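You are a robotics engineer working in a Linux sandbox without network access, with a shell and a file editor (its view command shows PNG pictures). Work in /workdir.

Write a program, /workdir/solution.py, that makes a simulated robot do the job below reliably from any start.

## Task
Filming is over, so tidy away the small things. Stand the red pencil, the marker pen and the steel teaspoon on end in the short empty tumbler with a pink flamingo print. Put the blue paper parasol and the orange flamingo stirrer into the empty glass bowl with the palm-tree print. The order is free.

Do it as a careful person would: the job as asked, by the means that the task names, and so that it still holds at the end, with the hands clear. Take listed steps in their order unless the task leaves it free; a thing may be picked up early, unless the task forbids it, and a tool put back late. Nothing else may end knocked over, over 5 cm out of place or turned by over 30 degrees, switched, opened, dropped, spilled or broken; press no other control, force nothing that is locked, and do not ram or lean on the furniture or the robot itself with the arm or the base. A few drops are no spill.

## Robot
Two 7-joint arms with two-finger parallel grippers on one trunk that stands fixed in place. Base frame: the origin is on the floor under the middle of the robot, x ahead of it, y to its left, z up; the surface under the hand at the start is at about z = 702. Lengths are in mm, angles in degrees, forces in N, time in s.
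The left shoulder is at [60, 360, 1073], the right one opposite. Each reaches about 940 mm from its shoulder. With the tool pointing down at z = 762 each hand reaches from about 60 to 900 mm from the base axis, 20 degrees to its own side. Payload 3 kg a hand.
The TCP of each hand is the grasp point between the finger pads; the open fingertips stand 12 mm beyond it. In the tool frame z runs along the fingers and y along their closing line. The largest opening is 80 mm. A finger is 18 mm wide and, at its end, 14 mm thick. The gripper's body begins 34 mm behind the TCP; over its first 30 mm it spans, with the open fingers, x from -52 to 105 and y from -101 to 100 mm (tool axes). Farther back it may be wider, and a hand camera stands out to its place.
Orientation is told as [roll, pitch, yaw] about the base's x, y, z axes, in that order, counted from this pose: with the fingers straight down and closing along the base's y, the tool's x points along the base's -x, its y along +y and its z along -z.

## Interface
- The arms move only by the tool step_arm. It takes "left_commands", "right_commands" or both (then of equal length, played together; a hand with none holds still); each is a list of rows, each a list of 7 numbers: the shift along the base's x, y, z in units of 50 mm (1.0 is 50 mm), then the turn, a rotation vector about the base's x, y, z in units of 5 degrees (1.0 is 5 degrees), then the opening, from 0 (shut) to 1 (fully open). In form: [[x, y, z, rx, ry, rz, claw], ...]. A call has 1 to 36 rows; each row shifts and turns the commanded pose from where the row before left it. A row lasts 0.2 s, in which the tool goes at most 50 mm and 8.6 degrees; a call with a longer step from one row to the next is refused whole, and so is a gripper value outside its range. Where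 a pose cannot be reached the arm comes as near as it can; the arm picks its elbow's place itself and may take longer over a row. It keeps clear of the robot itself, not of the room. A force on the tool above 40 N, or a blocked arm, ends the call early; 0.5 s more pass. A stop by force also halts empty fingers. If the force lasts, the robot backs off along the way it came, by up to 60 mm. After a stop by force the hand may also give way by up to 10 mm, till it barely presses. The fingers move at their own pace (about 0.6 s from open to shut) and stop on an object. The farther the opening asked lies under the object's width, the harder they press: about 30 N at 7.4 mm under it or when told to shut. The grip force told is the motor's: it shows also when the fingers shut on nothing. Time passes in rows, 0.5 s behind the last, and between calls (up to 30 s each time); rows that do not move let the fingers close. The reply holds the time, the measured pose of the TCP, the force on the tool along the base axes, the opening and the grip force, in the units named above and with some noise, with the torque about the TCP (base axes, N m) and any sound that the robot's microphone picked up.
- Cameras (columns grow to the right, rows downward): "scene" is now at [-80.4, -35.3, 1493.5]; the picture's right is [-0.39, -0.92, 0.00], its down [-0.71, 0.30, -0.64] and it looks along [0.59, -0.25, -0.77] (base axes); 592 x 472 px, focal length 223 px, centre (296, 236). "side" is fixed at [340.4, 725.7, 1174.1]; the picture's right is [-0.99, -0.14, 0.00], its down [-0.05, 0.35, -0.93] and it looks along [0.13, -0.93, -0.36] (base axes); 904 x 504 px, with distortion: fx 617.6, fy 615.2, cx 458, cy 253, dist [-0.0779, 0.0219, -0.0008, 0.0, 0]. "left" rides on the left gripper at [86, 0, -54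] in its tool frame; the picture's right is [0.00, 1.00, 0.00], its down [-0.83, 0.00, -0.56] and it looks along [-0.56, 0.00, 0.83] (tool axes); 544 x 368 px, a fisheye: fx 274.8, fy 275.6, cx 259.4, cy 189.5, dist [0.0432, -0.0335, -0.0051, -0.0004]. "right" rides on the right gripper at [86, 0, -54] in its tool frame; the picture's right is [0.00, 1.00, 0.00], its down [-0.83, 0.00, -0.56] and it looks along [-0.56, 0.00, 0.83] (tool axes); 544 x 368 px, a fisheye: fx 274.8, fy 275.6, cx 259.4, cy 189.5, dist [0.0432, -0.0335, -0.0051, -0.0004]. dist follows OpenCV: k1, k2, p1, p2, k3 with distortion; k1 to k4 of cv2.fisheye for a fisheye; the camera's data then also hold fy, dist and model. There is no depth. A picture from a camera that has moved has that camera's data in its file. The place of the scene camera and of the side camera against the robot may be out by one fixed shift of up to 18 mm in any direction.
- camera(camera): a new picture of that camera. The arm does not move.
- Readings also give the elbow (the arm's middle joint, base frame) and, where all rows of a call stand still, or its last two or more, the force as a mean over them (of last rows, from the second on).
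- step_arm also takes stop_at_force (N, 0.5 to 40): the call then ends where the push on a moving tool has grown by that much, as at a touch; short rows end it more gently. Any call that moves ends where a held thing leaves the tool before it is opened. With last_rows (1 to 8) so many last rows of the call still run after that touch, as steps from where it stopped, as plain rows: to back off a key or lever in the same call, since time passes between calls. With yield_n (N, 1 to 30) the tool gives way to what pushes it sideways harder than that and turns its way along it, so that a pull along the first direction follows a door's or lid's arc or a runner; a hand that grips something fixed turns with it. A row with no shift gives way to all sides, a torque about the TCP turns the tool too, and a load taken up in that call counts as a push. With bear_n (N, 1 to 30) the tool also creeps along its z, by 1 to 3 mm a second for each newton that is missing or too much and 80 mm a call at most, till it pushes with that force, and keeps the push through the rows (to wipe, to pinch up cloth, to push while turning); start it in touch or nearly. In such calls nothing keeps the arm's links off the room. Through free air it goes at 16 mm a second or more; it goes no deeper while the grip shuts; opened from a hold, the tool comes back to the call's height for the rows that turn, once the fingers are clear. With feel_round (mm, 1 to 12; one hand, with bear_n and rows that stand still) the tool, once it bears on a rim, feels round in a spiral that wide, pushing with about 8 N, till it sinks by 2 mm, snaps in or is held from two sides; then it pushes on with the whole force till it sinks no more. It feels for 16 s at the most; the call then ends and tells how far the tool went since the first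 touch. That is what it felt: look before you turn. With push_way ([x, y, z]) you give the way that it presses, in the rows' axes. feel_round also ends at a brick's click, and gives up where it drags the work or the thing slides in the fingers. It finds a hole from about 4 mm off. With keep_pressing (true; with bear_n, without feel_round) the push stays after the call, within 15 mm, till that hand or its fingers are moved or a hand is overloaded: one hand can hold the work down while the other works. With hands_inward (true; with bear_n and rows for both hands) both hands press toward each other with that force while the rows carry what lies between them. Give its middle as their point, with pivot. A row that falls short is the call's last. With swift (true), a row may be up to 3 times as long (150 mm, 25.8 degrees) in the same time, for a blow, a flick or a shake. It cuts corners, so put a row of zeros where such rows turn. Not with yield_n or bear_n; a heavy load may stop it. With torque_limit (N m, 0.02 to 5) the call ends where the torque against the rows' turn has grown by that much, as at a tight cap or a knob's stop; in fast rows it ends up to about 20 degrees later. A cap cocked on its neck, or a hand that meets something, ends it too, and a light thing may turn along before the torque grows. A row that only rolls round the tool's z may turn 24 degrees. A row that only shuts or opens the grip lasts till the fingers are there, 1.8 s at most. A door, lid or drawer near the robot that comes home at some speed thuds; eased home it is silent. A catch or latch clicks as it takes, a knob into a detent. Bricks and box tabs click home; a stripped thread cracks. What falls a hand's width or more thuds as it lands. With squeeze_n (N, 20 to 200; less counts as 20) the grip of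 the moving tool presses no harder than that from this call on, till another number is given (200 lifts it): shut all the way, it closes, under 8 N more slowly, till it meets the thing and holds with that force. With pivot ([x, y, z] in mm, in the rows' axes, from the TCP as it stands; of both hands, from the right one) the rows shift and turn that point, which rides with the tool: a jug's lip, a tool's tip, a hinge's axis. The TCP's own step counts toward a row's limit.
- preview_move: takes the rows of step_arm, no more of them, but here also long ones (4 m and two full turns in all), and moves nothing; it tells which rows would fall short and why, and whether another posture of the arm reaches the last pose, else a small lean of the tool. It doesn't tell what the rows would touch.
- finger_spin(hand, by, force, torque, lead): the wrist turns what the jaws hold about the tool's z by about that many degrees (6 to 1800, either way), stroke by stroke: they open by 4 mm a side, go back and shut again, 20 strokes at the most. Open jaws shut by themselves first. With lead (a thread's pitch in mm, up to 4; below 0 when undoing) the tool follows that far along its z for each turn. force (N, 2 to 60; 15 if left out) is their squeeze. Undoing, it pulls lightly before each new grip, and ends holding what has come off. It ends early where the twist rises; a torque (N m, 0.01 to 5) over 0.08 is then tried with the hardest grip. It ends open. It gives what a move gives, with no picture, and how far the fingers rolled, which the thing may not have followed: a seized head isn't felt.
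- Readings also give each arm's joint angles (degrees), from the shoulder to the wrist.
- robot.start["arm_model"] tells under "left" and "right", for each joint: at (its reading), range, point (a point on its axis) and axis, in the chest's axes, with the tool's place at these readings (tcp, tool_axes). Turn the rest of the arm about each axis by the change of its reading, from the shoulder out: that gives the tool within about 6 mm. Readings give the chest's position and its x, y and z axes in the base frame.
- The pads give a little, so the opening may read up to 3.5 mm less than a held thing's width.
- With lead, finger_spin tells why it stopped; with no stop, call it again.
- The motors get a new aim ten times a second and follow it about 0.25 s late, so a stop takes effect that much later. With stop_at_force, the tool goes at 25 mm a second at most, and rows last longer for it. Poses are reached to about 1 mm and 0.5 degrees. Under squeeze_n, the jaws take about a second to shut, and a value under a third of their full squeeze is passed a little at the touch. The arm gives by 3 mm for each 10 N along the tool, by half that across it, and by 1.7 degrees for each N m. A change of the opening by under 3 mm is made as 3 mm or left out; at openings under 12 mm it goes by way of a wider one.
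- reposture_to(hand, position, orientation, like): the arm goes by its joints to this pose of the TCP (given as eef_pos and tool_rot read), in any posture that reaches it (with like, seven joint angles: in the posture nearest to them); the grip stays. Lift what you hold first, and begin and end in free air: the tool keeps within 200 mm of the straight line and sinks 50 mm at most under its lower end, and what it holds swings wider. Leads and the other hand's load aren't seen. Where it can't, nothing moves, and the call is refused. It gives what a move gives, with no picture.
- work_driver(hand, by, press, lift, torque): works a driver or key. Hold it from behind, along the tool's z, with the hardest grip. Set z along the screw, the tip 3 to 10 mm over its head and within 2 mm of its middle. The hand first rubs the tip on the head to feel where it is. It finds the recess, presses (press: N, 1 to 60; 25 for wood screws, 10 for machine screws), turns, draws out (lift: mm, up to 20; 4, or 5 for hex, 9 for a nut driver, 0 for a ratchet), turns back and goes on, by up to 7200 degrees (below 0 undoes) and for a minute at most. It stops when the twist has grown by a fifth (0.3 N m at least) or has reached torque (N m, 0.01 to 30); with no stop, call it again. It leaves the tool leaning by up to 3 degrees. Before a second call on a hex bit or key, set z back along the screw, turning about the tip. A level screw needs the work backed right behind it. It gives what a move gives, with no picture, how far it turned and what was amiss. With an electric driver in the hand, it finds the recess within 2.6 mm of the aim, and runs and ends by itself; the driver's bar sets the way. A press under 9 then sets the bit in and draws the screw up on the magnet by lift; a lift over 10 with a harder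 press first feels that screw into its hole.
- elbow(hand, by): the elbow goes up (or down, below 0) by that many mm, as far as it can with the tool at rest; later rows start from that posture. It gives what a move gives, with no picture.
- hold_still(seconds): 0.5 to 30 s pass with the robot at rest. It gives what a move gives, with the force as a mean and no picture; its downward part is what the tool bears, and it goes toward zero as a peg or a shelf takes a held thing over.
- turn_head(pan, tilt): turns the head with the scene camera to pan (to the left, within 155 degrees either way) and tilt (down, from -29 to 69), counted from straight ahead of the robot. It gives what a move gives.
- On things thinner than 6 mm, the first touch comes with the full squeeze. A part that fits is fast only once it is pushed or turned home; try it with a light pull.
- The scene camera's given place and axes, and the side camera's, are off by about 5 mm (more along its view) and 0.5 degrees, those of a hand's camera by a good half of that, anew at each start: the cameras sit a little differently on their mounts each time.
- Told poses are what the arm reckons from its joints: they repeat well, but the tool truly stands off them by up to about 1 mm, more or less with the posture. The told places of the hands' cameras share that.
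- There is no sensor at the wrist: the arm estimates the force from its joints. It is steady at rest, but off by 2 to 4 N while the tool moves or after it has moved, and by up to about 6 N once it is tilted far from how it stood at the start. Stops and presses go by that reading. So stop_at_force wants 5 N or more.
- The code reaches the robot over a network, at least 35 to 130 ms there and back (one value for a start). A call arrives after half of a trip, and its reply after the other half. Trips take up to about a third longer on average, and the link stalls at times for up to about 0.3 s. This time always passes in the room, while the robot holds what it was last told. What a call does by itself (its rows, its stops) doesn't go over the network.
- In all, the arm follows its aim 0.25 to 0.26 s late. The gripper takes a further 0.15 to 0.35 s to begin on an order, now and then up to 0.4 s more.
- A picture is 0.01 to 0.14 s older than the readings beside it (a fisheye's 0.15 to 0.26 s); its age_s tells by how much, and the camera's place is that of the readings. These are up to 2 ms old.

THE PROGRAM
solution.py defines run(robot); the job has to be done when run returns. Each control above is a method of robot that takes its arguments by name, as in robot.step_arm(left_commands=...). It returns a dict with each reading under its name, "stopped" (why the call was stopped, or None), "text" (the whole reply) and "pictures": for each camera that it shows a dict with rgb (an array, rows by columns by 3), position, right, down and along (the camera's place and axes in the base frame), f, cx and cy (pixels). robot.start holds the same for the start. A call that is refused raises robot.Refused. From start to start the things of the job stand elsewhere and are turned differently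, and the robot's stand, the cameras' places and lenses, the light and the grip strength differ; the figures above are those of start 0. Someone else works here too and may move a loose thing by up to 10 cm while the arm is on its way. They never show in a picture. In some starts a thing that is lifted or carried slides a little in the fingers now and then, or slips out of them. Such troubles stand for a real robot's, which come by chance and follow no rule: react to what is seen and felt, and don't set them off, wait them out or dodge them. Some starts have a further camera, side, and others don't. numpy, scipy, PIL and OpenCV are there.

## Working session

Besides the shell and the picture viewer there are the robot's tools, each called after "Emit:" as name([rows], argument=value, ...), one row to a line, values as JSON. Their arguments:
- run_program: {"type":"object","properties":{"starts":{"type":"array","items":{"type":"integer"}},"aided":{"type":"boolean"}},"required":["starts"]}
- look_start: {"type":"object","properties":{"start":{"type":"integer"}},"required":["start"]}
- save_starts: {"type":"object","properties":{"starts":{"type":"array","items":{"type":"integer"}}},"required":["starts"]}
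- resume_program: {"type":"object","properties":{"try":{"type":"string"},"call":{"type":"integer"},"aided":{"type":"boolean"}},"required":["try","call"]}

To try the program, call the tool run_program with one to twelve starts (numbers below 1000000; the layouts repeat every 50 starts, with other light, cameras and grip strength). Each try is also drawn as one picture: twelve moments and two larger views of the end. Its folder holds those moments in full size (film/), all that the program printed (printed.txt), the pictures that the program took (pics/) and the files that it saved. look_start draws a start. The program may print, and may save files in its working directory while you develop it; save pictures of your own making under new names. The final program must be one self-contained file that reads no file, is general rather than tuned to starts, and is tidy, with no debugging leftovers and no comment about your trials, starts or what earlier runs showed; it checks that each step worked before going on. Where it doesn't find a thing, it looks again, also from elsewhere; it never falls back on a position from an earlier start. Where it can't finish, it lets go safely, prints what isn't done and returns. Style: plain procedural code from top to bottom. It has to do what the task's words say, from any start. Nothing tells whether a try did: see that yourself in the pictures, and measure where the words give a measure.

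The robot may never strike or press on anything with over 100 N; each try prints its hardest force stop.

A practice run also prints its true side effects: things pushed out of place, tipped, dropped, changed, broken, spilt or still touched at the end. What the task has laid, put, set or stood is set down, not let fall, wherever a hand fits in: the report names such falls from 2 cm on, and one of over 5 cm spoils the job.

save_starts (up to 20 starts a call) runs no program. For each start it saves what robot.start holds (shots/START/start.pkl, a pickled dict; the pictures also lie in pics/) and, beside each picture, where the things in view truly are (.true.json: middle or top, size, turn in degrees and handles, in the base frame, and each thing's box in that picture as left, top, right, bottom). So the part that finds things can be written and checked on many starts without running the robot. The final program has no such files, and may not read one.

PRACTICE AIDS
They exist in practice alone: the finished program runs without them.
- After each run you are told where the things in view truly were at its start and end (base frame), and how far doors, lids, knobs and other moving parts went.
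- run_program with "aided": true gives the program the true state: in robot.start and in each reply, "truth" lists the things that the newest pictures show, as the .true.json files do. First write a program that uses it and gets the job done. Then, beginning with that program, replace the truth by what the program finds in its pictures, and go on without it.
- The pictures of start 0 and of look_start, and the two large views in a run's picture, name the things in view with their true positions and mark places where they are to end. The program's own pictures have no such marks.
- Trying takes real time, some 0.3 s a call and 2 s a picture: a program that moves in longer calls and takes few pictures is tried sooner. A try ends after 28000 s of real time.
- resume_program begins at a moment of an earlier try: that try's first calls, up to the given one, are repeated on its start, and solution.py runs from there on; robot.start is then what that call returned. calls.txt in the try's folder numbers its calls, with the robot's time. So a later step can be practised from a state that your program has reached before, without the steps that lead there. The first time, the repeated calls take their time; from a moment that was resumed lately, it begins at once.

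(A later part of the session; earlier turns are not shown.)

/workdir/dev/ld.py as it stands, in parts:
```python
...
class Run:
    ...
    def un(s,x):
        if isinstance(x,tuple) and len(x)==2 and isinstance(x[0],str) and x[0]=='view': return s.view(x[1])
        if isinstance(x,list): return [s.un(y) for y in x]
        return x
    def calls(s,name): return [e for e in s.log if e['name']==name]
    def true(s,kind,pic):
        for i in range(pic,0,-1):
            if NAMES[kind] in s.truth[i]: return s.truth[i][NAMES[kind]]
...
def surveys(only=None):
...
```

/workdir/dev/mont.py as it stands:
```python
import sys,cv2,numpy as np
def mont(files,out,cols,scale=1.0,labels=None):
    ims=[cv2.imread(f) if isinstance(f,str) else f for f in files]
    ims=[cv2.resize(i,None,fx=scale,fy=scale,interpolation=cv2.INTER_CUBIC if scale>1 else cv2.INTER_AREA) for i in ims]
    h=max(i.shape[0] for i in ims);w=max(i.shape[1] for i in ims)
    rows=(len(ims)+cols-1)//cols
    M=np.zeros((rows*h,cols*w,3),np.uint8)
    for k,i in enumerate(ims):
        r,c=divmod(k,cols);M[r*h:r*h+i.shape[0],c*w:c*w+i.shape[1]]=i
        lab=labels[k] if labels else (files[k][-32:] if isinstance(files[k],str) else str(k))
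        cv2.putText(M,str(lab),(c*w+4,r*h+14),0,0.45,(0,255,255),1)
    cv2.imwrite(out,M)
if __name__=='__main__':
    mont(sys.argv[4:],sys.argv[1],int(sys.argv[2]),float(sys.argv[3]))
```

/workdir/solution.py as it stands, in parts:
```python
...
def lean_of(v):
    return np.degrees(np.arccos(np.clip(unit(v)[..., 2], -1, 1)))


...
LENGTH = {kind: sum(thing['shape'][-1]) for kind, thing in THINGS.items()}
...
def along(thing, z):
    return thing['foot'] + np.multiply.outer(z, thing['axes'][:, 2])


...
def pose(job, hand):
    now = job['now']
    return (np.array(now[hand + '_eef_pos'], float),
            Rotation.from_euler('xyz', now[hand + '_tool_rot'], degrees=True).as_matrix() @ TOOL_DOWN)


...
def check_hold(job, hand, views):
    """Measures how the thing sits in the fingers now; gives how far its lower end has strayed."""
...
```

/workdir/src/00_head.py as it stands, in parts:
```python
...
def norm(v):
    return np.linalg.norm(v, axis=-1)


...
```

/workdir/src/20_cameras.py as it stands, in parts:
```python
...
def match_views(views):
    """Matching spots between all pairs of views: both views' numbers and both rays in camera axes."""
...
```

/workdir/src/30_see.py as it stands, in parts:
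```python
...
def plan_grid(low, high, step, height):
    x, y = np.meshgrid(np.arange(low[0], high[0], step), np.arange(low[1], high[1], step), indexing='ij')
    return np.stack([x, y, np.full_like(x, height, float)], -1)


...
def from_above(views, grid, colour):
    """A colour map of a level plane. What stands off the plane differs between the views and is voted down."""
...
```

View /workdir/view/a.png

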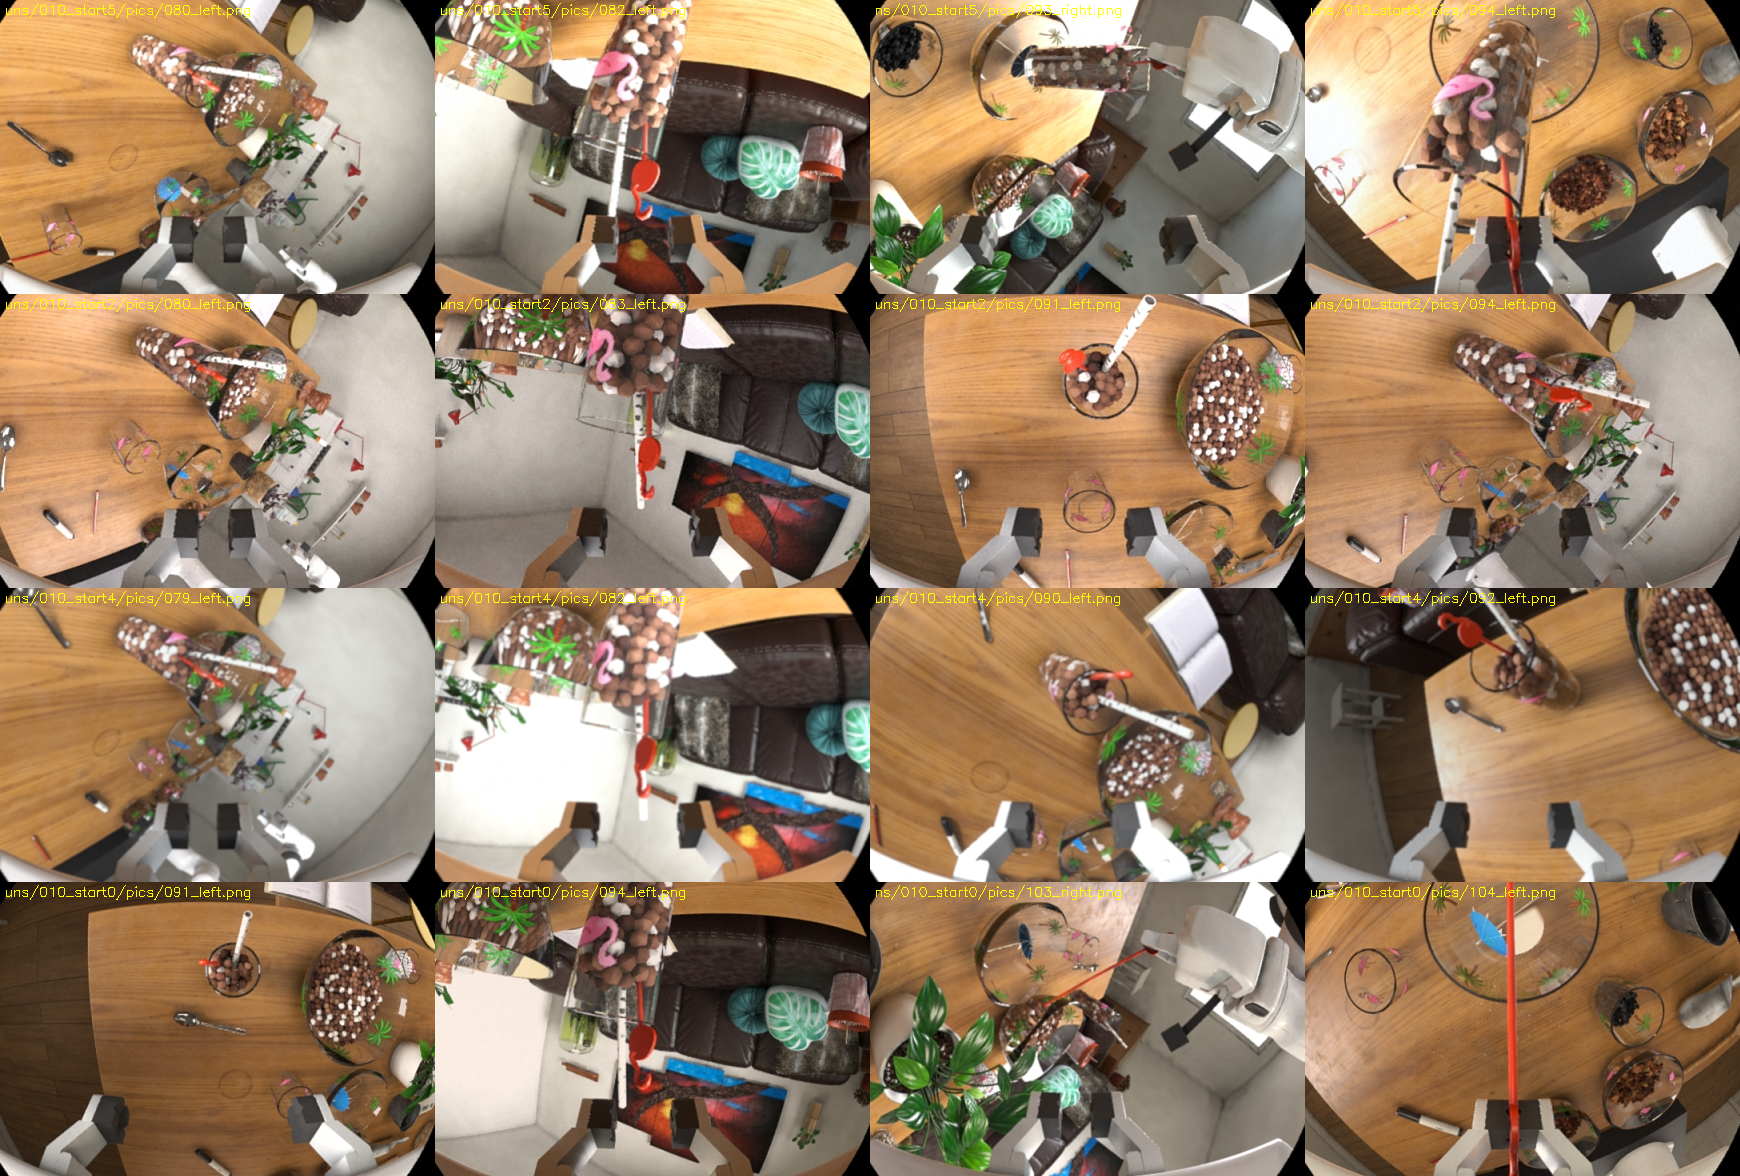

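```bash
cd /workdir && cat > dev/log.sh <<'EOF'
#!/bin/bash
sed 's/the force on the tool changed by as much as was asked; the commanded pose now.* short/F/; s/stopped in row//; s/(\(left\|right\) hand)://' runs/$1/printed.txt | grep -v "STOP  [4-6]  F \[.*-[34]\.[0-9]*\]" | sed -n "${2:-1},${3:-999}p" | cut -c1-140
EOF
chmod +x dev/log.sh; dev/log.sh 010_start0 9 52; echo; dev/log.sh 010_start4 20 95; echo; dev/log.sh 010_start2 50 72
```

```text
  99 rec parasol gla 0.75 [870. -31. 831.] [-0.43 -0.02  0.9 ]
 110 pregrip 0.75 of 0.75 [-1.5 -3.1  0. ]
 113 at grip [ 0.8 -0.1 -0.9] [0.6, 1.7, -0.2]
 116 grip parasol 2.8 for 2.5
 118 place parasol cost 2.7 tilt 26 az -75 change 0 [ 22.  30. -12. 122. -41.  33. -57.]
 123 look left cost 12.3
 123 left route lacks 105.9
 130 left OFF [210.5 291.6  75.3] 54.6 [ 26.5  28.8  22.4  97.3 -66.8  67.9 -40.5]
 130 left route lacks 58.8
 131 left OFF [210.6 291.8  75.1] 54.6 [ 26.5  28.8  22.4  97.2 -66.8  67.9 -40.5]
 135 hold parasol score 0.70 was 0.60 [[-4.5, 0.1, -0.1], [2.0, 2.5, -0.8]] gap 2.8
 135 place parasol cost 3.1 tilt 30 az -77 change 4 [ 24.  32. -12. 120. -43.  37. -55.]
 144 lowered, short 1.1
 144 track bowl 0.21 [ 1.1 -0.7]
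 148 left route lacks 123.8
 151 left OFF [  38.3 -794.8 -137.9] 165.2 [ 85.1  42.5 -16.4  86.7 -53.8  73.3 -44. ]
 151 left route lacks 94.3
 152 left OFF [  49.2 -784.1 -135.4] 163.2 [ 84.1  41.7 -16.6  87.6 -53.1  72.9 -43.4]
 165 rec parasol bow 0.62 [ 628. -326.  729.] [-0.15  0.93  0.33]
 165 PLAN stirrer left bowl cost 5.3 total 7.4 z 164.5 tilt 45.0 flip 1.0 gap 26.0
 193 rec stirrer gla 0.80 tab 0.17 [890. -21. 811.] [-0.07  0.26  0.96]
 202 pregrip 0.47 of 0.8 [ 1.4  0.4 -0. ]
 205 at grip [-0.3  0.2 -0.4] [-3.4, 0.8, 1.3]
 207 grip stirrer 4.5 for 6.0
 211 place stirrer cost 2.1 tilt 9 az -29 change 0 [  54.   61.   -1.   64.   -4.   46. -154.]
 222 hold stirrer score 0.43 was 0.26 [[-13.5, -0.5, 11.5], [1.3, 1.3, -1.9]] gap 3.8
 222 place stirrer cost 2.1 tilt 15 az -33 change 9 [  55.   59.   -2.   71.   -7.   36. -151.]
 231 lowered, short 1.0
 249 rec stirrer bow 0.69 tab 0.48 [ 591. -309.  760.] [-0.75  0.42  0.5 ]
 249 rec parasol bow 0.63 [ 630. -327.  728.] [-0.16  0.93  0.33]
 249 PLAN teaspoon right tumbler cost 4.2 total 6.6 z 114.0 tilt 12.0 flip -1.0 gap 28.0
 265 confirm teaspoon 0.93 [1.  0.9 0. ]
 271 pregrip -0.11 of 0.93 [0.5 3.8 0. ]
 275 at grip [-0.2 -0.2  1.3] [0.9, 0.0, 0.8]
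 277 grip teaspoon 8.0 for 8.5
 280 place teaspoon cost 2.4 tilt 56 az -90 change 0 [ 37.  50. -10.  87. -40.  80. -41.]
 284 look left cost 12.2
 284 left route lacks 81.9
 292 left OFF [146.8 359.3  60.7] 88.8 [ -2.7  11.2  35.2 122.3 -57.8  65.4 -64.7]
 292 left route lacks 47.1
 293 left OFF [146.8 359.3  60.8] 88.8 [ -2.7  11.2  35.2 122.3 -57.8  65.4 -64.7]
 298 hold teaspoon score 0.30 was 0.04 [[-10.9, -2.9, -8.7], [-8.9, -2.8, 3.4]] gap 8.0
 298 place teaspoon cost 2.5 tilt 61 az -90 change 4 [ 38.  51. -10.  86. -42.  84. -40.]
 307 lowered, short 0.4

 163 rec parasol bow 0.60 [ 624. -280.  727.] [-0.75  0.56  0.35]
 163 PLAN stirrer left bowl cost 6.2 total 8.3 z 164.5 tilt 45.0 flip 1.0 gap 40.0
 179 rec stirrer gla 0.51 tab 0.29 [883.  25. 809.] [0.04 0.27 0.96]
 184 pregrip 0.26 of 0.51 [3.6 0.  0. ]
 187 at grip [-0.1 -0.8  0.1] [-1.8, 1.0, 0.5]
 189 grip stirrer 4.9 for 20.0
 203 rec stirrer gla 0.67 tab 0.63 [881.  11. 809.] [0.17 0.15 0.97]
 203 no plan stirrer
 211 rec stirrer gla 0.49 tab 0.53 [882.  15. 812.] [0.15 0.03 0.99]
 211 PLAN stirrer right bowl cost 5.5 total 7.4 z 164.5 tilt 25.0 flip 1.0 gap 26.0
 236 rec stirrer gla 0.58 tab 0.04 [883.  10. 811.] [0.14 0.17 0.98]
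 248 pregrip 0.37 of 0.58 [4.  2.4 0. ]
 251 at grip [-0.4 -0.7 -0.3] [-1.5, -0.1, 0.4]
 253 grip stirrer 18.0 for 6.0
 272 rec stirrer gla 0.76 tab 0.65 [880.  15. 807.] [0.23 0.13 0.97]
 272 no plan stirrer
 291 rec stirrer gla 0.66 tab 0.19 [888.  12. 810.] [0.07 0.15 0.99]
 291 no plan stirrer
 298 rec stirrer gla 0.62 tab 0.26 [883.  11. 809.] [0.15 0.17 0.97]
 298 no plan stirrer
 306 rec stirrer gla 0.69 tab 0.19 [889.  12. 810.] [0.07 0.15 0.99]
 306 PLAN teaspoon left table cost 4.0 total 10.0 z 60.0 tilt 25.0 flip 1.0 gap 33.0
 310 confirm teaspoon 0.93 [ 0.2 -0.3  0. ]
 319 pregrip 0.92 of 0.93 [-0.5 -0.   0. ]
 323 at grip [-2.5 -0.2  0.5] [-1.5, -1.4, 2.2]
 325 grip teaspoon 2.0 for 5.0
 349 rec teaspoon tab 0.92 [661.  80. 709.] [-0.31 -0.95  0.  ]
 349 PLAN teaspoon left tumbler cost 0.7 total 3.3 z 114.0 tilt 12.0 flip 1.0 gap 28.0
 359 confirm teaspoon 0.95 [-0.3  0.3  0. ]
 362 pregrip 0.89 of 0.95 [ 1.2 -1.2  0. ]
 366 at grip [ 0.2 -1.   0.2] [-0.1, -0.3, 2.1]
 368 grip teaspoon 7.8 for 8.5
 371 left STOP  6  the held thing left the tool; the commanded pose is now the measured one short [-0.7 -0.8 12.7]
 377 rec teaspoon tab 0.72 [616.  82. 709.] [ 0.02 -1.    0.  ]
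 377 PLAN teaspoon left tumbler cost 1.0 total 3.6 z 114.0 tilt 12.0 flip 1.0 gap 28.0
 388 confirm teaspoon 0.8 [-0.6  1.4  0. ]
 392 pregrip 0.92 of 0.8 [-0.9  0.5  0. ]
 396 at grip [ 0.6 -0.8  0.3] [-0.4, 0.0, 1.7]
 398 grip teaspoon 1.7 for 8.5
 408 rec teaspoon tab 0.74 [599.  75. 709.] [ 0.48 -0.88  0.  ]
 408 PLAN teaspoon right tumbler cost 0.8 total 3.2 z 114.0 tilt 12.0 flip -1.0 gap 28.0
 427 confirm teaspoon 0.89 [-0.6  1.6  0. ]
 434 pregrip 0.87 of 0.89 [-2.1  1.8  0. ]
 437 at grip [ 0.3 -0.6  0.5] [-0.6, 2.9, -0.2]
 440 grip teaspoon 7.8 for 8.5
 443 right STOP  6  the held thing left the tool; the commanded pose is now the measured one short [-0.4  1.3  0.4]
 451 rec teaspoon tab 0.89 [637.  86. 709.] [ 0.47 -0.88  0.  ]
 451 PLAN teaspoon left tumbler cost 1.3 total 2.3 z 114.0 tilt 25.0 flip 1.0 gap 28.0
 472 confirm teaspoon 0.92 [ 2.5 -2.1  0. ]
 476 pregrip 0.93 of 0.92 [-0.9 -0.8  0. ]
 480 at grip [ 0.9 -0.4  0.3] [-1.0, 0.6, 1.7]
 482 grip teaspoon 7.8 for 8.5
 485 place teaspoon cost 1.1 tilt 42 az -135 change 0 [  27.   56.   10.   73.   37.   67. -122.]
 496 hold teaspoon score 0.25 was 0.03 [[1.6, -2.2, 5.5], [4.6, -1.5, -0.6]] gap 7.5
 496 place teaspoon cost 1.1 tilt 42 az -135 change 0 [  26.   56.   10.   74.   37.   67. -122.]
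 506 lowered, short 0.6
 506 track tumbler 0.17 [-0.7 -1.3]
 524 rec teaspoon tum 0.68 tab 0.46 [ 594. -118.  769.] [-0.32 -0.5   0.8 ]
 524 PLAN marker right tumbler cost 1.3 total 3.7 z 20.0 tilt -25.0 flip -1.0 gap 38.0
 542 confirm marker 0.95 [0.3 0.8 0. ]
 546 pregrip 0.96 of 0.95 [-1.3  1.1  0. ]
 549 at grip [0.8 0.4 0.6] [0.5, 0.7, 0.3]
 551 grip marker 19.4 for 18.0
 554 place marker cost 2.4 tilt 50 az 143 change 0 [   9.   50.    7.   83.   32.   83. -136.]
 574 hold marker score 0.50 was 0.36 [[-0.7, 2.0, 3.4], [-0.6, 2.9, 3.3]] gap 19.1
 574 place marker cost 2.4 tilt 49 az 140 change 2 [   8.   49.    8.   85.   33.   81. -135.]
 586 right STOP  21  F [-2.1 -0.2 -2.2]
 586 lowered, short 3.1
 610 rec marker tum 0.37 tab 0.23 [ 621. -107.  783.] [-0.03  0.05  1.  ]
 616 rec marker tum 0.32 tab 0.17 [619. -95. 775.] [-0.03  0.54  0.84]
 628 rec marker tum 0.29 bow 0.28 tab 0.52 [ 597. -374.  711.] [-0.13 -0.99  0.  ]
 628 rec teaspoon tum 0.45 tab 0.48 [620. -91. 780.] [-0.09  0.5   0.86]
 628 no plan marker
 643 rec marker bow 0.34 tab 0.38 [ 614. -270.  754.] [-0.58 -0.52  0.63]
 649 rec marker bow 0.30 tab 0.31 [ 607. -281.  783.] [0.32 0.15 0.93]
 655 rec marker bow 0.23 tab 0.71 [ 632. -655.  711.] [ 1.   -0.01  0.  ]

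 384 pregrip 0.98 of 0.96 [-2.4 -0.7  0. ]
 388 at grip [-2.3  0.4  1.1] [-0.6, 2.4, -0.1]
 390 grip teaspoon 7.8 for 9.5
 393 right STOP  6  the held thing left the tool; the commanded pose is now the measured one short [-0.9 -0.1  1.9]
 402 rec teaspoon tab 0.67 [832. 380. 709.] [-0.52 -0.85  0.  ]
 402 PLAN teaspoon left tumbler cost 0.9 total 2.6 z 126.0 tilt 12.0 flip -1.0 gap 30.0
 419 confirm teaspoon 0.02 [-4.7 -4.2  0. ]
 423 rec teaspoon tab 0.51 [643. 260. 709.] [ 0.98 -0.22  0.  ]
 423 PLAN teaspoon left tumbler cost 0.6 total 3.2 z 114.0 tilt 12.0 flip 1.0 gap 28.0
 432 confirm teaspoon 0.6 [-1.8  2.8  0. ]
 436 rec teaspoon tab 0.92 [639. 263. 709.] [-1.   0.1  0. ]
 436 PLAN teaspoon right tumbler cost 1.7 total 2.5 z 126.0 tilt 25.0 flip 1.0 gap 30.0
 453 confirm teaspoon 0.97 [0.4 0.  0. ]
 461 pregrip 0.97 of 0.97 [-2.4 -2.   0. ]
 464 at grip [-0.9  0.7  1.2] [-1.5, 2.1, 1.3]
 466 grip teaspoon 7.5 for 9.5
 469 place teaspoon cost 0.9 tilt 43 az 105 change 0 [  15.   53.   13.   79.   44.   51. -111.]
 484 hold teaspoon score 0.43 was 0.19 [[0.4, 4.3, -0.7], [0.3, 3.2, -0.6]] gap 7.5
 484 place teaspoon cost 0.9 tilt 43 az 100 change 3 [  15.   52.   14.   81.   45.   47. -112.]
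 493 right STOP  21  the held thing left the tool; the commanded pose is now the measured one short [ 0.2  0.5 -0.2]
 493 lowered, short 0.6
 512 rec teaspoon tum 0.38 tab 0.43 [702.   1. 786.] [-0.03  0.01  1.  ]
 512 PLAN marker left tumbler cost 1.3 total 4.3 z 20.0 tilt -25.0 flip -1.0 gap 38.0
```

```bash
cd /workdir && for s in 0 2 4 5; do echo $s $(ls runs/010_start$s/pics/*.png | wc -l) $(stat -c %y runs/010_start$s/pics/000_left.png runs/010_start$s/log.pkl runs/010_start$s/solution.py| cut -c12-19); done
cat > dev/t_h.py <<'EOF'
import sys;sys.path.insert(0,'dev')
from ld import *
def true_axis(t,near):
    "centre and axis from the truth record"
    c=np.array(t['centre']);return c
fs=[]
for d in sys.argv[1:]:
    r=Run(d)
    for e in r.calls('check_hold'):
        job=e['job'];hand=e['args'][0];hold=job['hold'][hand];k=hold['kind'];p,R=pose(job,hand)
        t=r.true(k,e['pic']);mid=p+R@along(hold,LENGTH[k]/2);ax=R@hold['axes'][:,2]
        views=r.un(e['args'][1]);h0=dict(hold)
        import io,contextlib
        with contextlib.redirect_stdout(io.StringIO()): check_hold(job,hand,views)
        mid1=p+R@along(hold,LENGTH[k]/2);ax1=R@hold['axes'][:,2]
        zs=lambda h:np.sort((p+along(h,np.array([0,LENGTH[k]]))@R.T)[:,2]).round()
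        print(d[-2:],e['pic'],k[:4],'before',((mid-t['centre'])@R).round(),zs(h0),'after',((mid1-t['centre'])@R).round(),zs(hold),'true',t['foot_top_z'],t['tilt'],'lean %d %d'%(lean_of(ax),lean_of(ax1)))
        if k=='teaspoon': fs+=[r.files[v['id']-1] for v in views]
os.system('python3 dev/mont.py view/a.png 3 1 '+' '.join(fs))
EOF
python3 dev/t_h.py 010_start0 010_start2 010_start4
```

```text
0 59 00:00:00 16:43:42 16:31:52
2 82 00:00:00 16:45:49 16:31:51
4 175 00:00:00 17:00:54 16:31:53
5 120 00:00:00 16:50:40 16:31:53
t0 18 para before [ 1.  0. -0.] [831. 914.] after [-0.  2. -1.] [830. 916.] true [809.0, 936.0] 32 lean 34 30
t0 27 stir before [-7.  1.  5.] [832. 945.] after [-13.   2.   9.] [818. 947.] true [834.0, 955.0] 58 lean 54 49
t0 34 teas before [ 1. -0. -1.] [837. 966.] after [-9. -3. -3.] [832. 957.] true [833.0, 968.0] 68 lean 22 27
t0 41 mark before [-0. -2.  0.] [836. 966.] after [ 3. -3. -1.] [834. 964.] true [833.0, 968.0] 74 lean 16 14
t0 52 penc before [3. 1. 0.] [836. 995.] after [2. 0. 1.] [834. 994.] true [832.0, 995.0] 86 lean 22 22
t2 18 para before [ 1.  1. -2.] [833. 915.] after [-3. -2. -0.] [836. 914.] true [807.0, 939.0] 35 lean 34 39
t2 33 stir before [-1.  0.  1.] [832. 945.] after [-1. -0.  0.] [834. 944.] true [826.0, 953.0] 56 lean 54 55
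t2 54 teas before [-1. -1. -1.] [837. 966.] after [-1.  3. -2.] [837. 967.] true [830.0, 969.0] 70 lean 21 21
t2 64 mark before [ 1.  1. -2.] [836. 971.] after [-5.  3. -1.] [830. 965.] true [834.0, 970.0] 91 lean 3 0
t2 75 penc before [-5.  0. -1.] [ 836. 1001.] after [-1.  2.  1.] [832. 997.] true [830.0, 998.0] 75 lean 15 16
t4 18 para before [-2. -1. -1.] [833. 915.] after [-1. -0. -0.] [831. 915.] true [811.0, 932.0] 31 lean 35 33
t4 61 teas before [-2.  3. -2.] [836. 966.] after [-2.  3. -2.] [836. 966.] true [829.0, 967.0] 69 lean 21 21
t4 68 mark before [-1.  0. -1.] [836. 966.] after [-2.  3.  3.] [834. 964.] true [831.0, 967.0] 75 lean 164 163
t4 90 penc before [ 0. -0. -6.] [836. 995.] after [ 1.  0. -1.] [831. 996.] true [829.0, 996.0] 74 lean 22 16
t4 109 stir before [ 18.   7. -17.] [832. 944.] after [ 18.   7. -17.] [832. 944.] true [781.0, 961.0] 30 lean 55 55
t4 111 stir before [ 19.   8. -17.] [829. 943.] after [ 19.   8. -17.] [829. 943.] true [777.0, 960.0] 28 lean 54 54
t4 113 stir before [ 19.   9. -17.] [828. 942.] after [ 19.   9. -17.] [828. 942.] true [776.0, 959.0] 27 lean 54 54
t4 115 stir before [ 20.   7. -19.] [829. 942.] after [ 20.   7. -19.] [829. 942.] true [775.0, 960.0] 27 lean 54 54
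t4 117 stir before [ 21.   8. -19.] [829. 943.] after [ 21.   8. -19.] [829. 943.] true [775.0, 960.0] 26 lean 54 54
t4 119 stir before [ 21.   7. -18.] [831. 944.] after [ 21.   7. -18.] [831. 944.] true [776.0, 961.0] 26 lean 54 54
t4 121 stir before [ 21.   7. -19.] [830. 942.] after [ 21.   7. -19.] [830. 942.] true [775.0, 960.0] 26 lean 55 55
```

View /workdir/view/a.png

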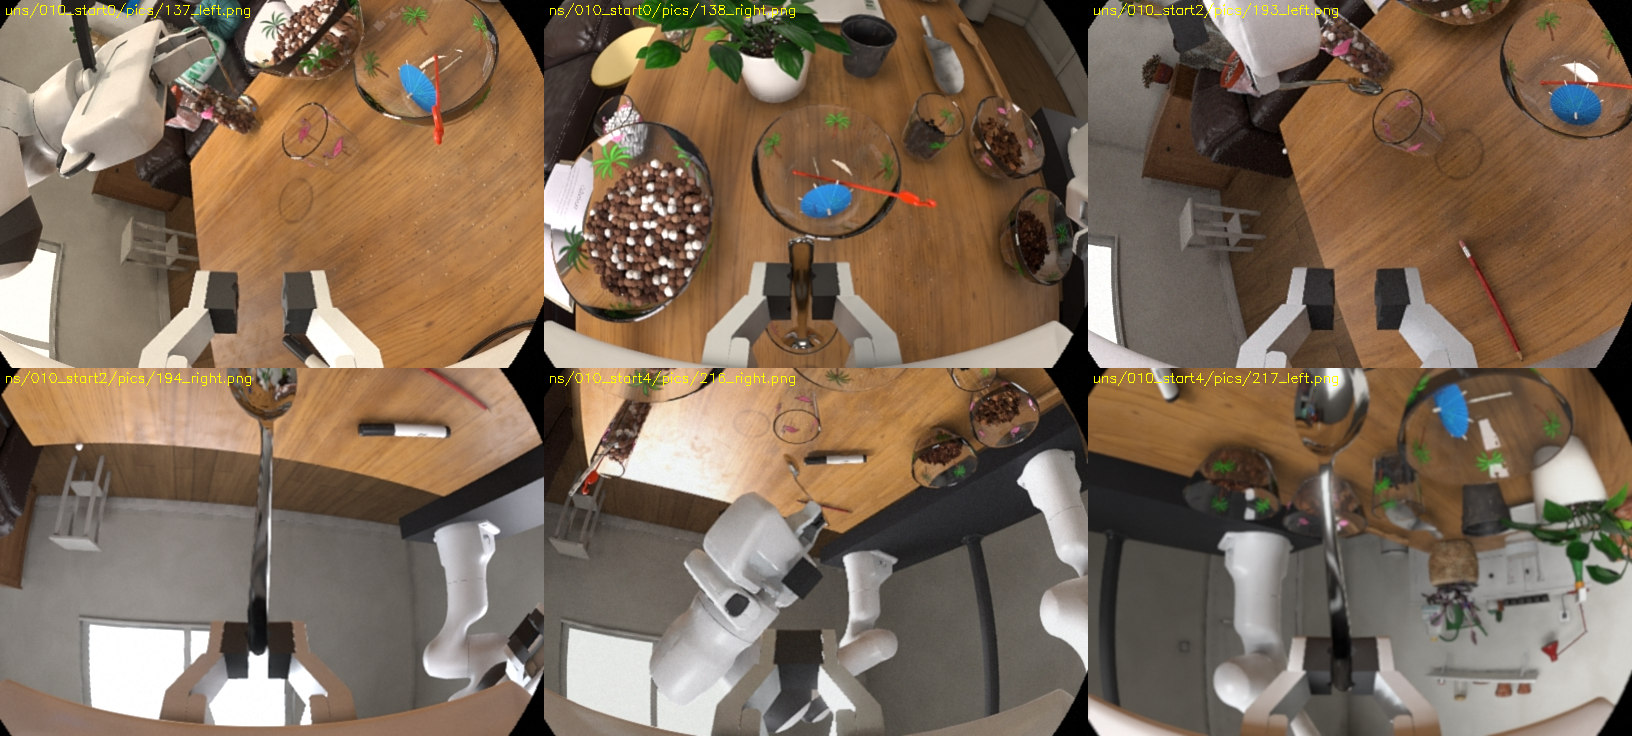

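```bash
cd /workdir && cat > dev/t_hull.py <<'EOF'
import sys;sys.path.insert(0,'dev')
from ld import *
ims=[]
for n,views,table,T,s in surveys([9,21,0,26]):
    first,second,r1,r2=match_views(views)
    P=np.array([v['position'] for v in views]);A=np.array([v['axes'] for v in views])
    a=np.einsum('nij,nj->ni',A[first],r1);b=np.einsum('nij,nj->ni',A[second],r2)
    pa=P[first]+a*((table-P[first,2])/a[:,2])[:,None];pb=P[second]+b*((table-P[second,2])/b[:,2])[:,None]
    ok=norm(pa-pb)<2.5
    g=plan_grid((50,-700),(1150,600),3.,table)
    im=np.dstack([from_above(views,g,'light')*120+140]*3).clip(0,255).astype(np.uint8).copy()
    for q in pa[ok]: cv2.circle(im,(int((q[1]+700)/3),int((q[0]-50)/3)),1,(0,0,255),-1)
    ims.append(im[::-1,::-1]);print(n,ok.sum())
cv2.imwrite('view/a.png',np.hstack(ims))
EOF
python3 dev/t_hull.py
```

```text
21 893
0 607
26 398
9 471
```

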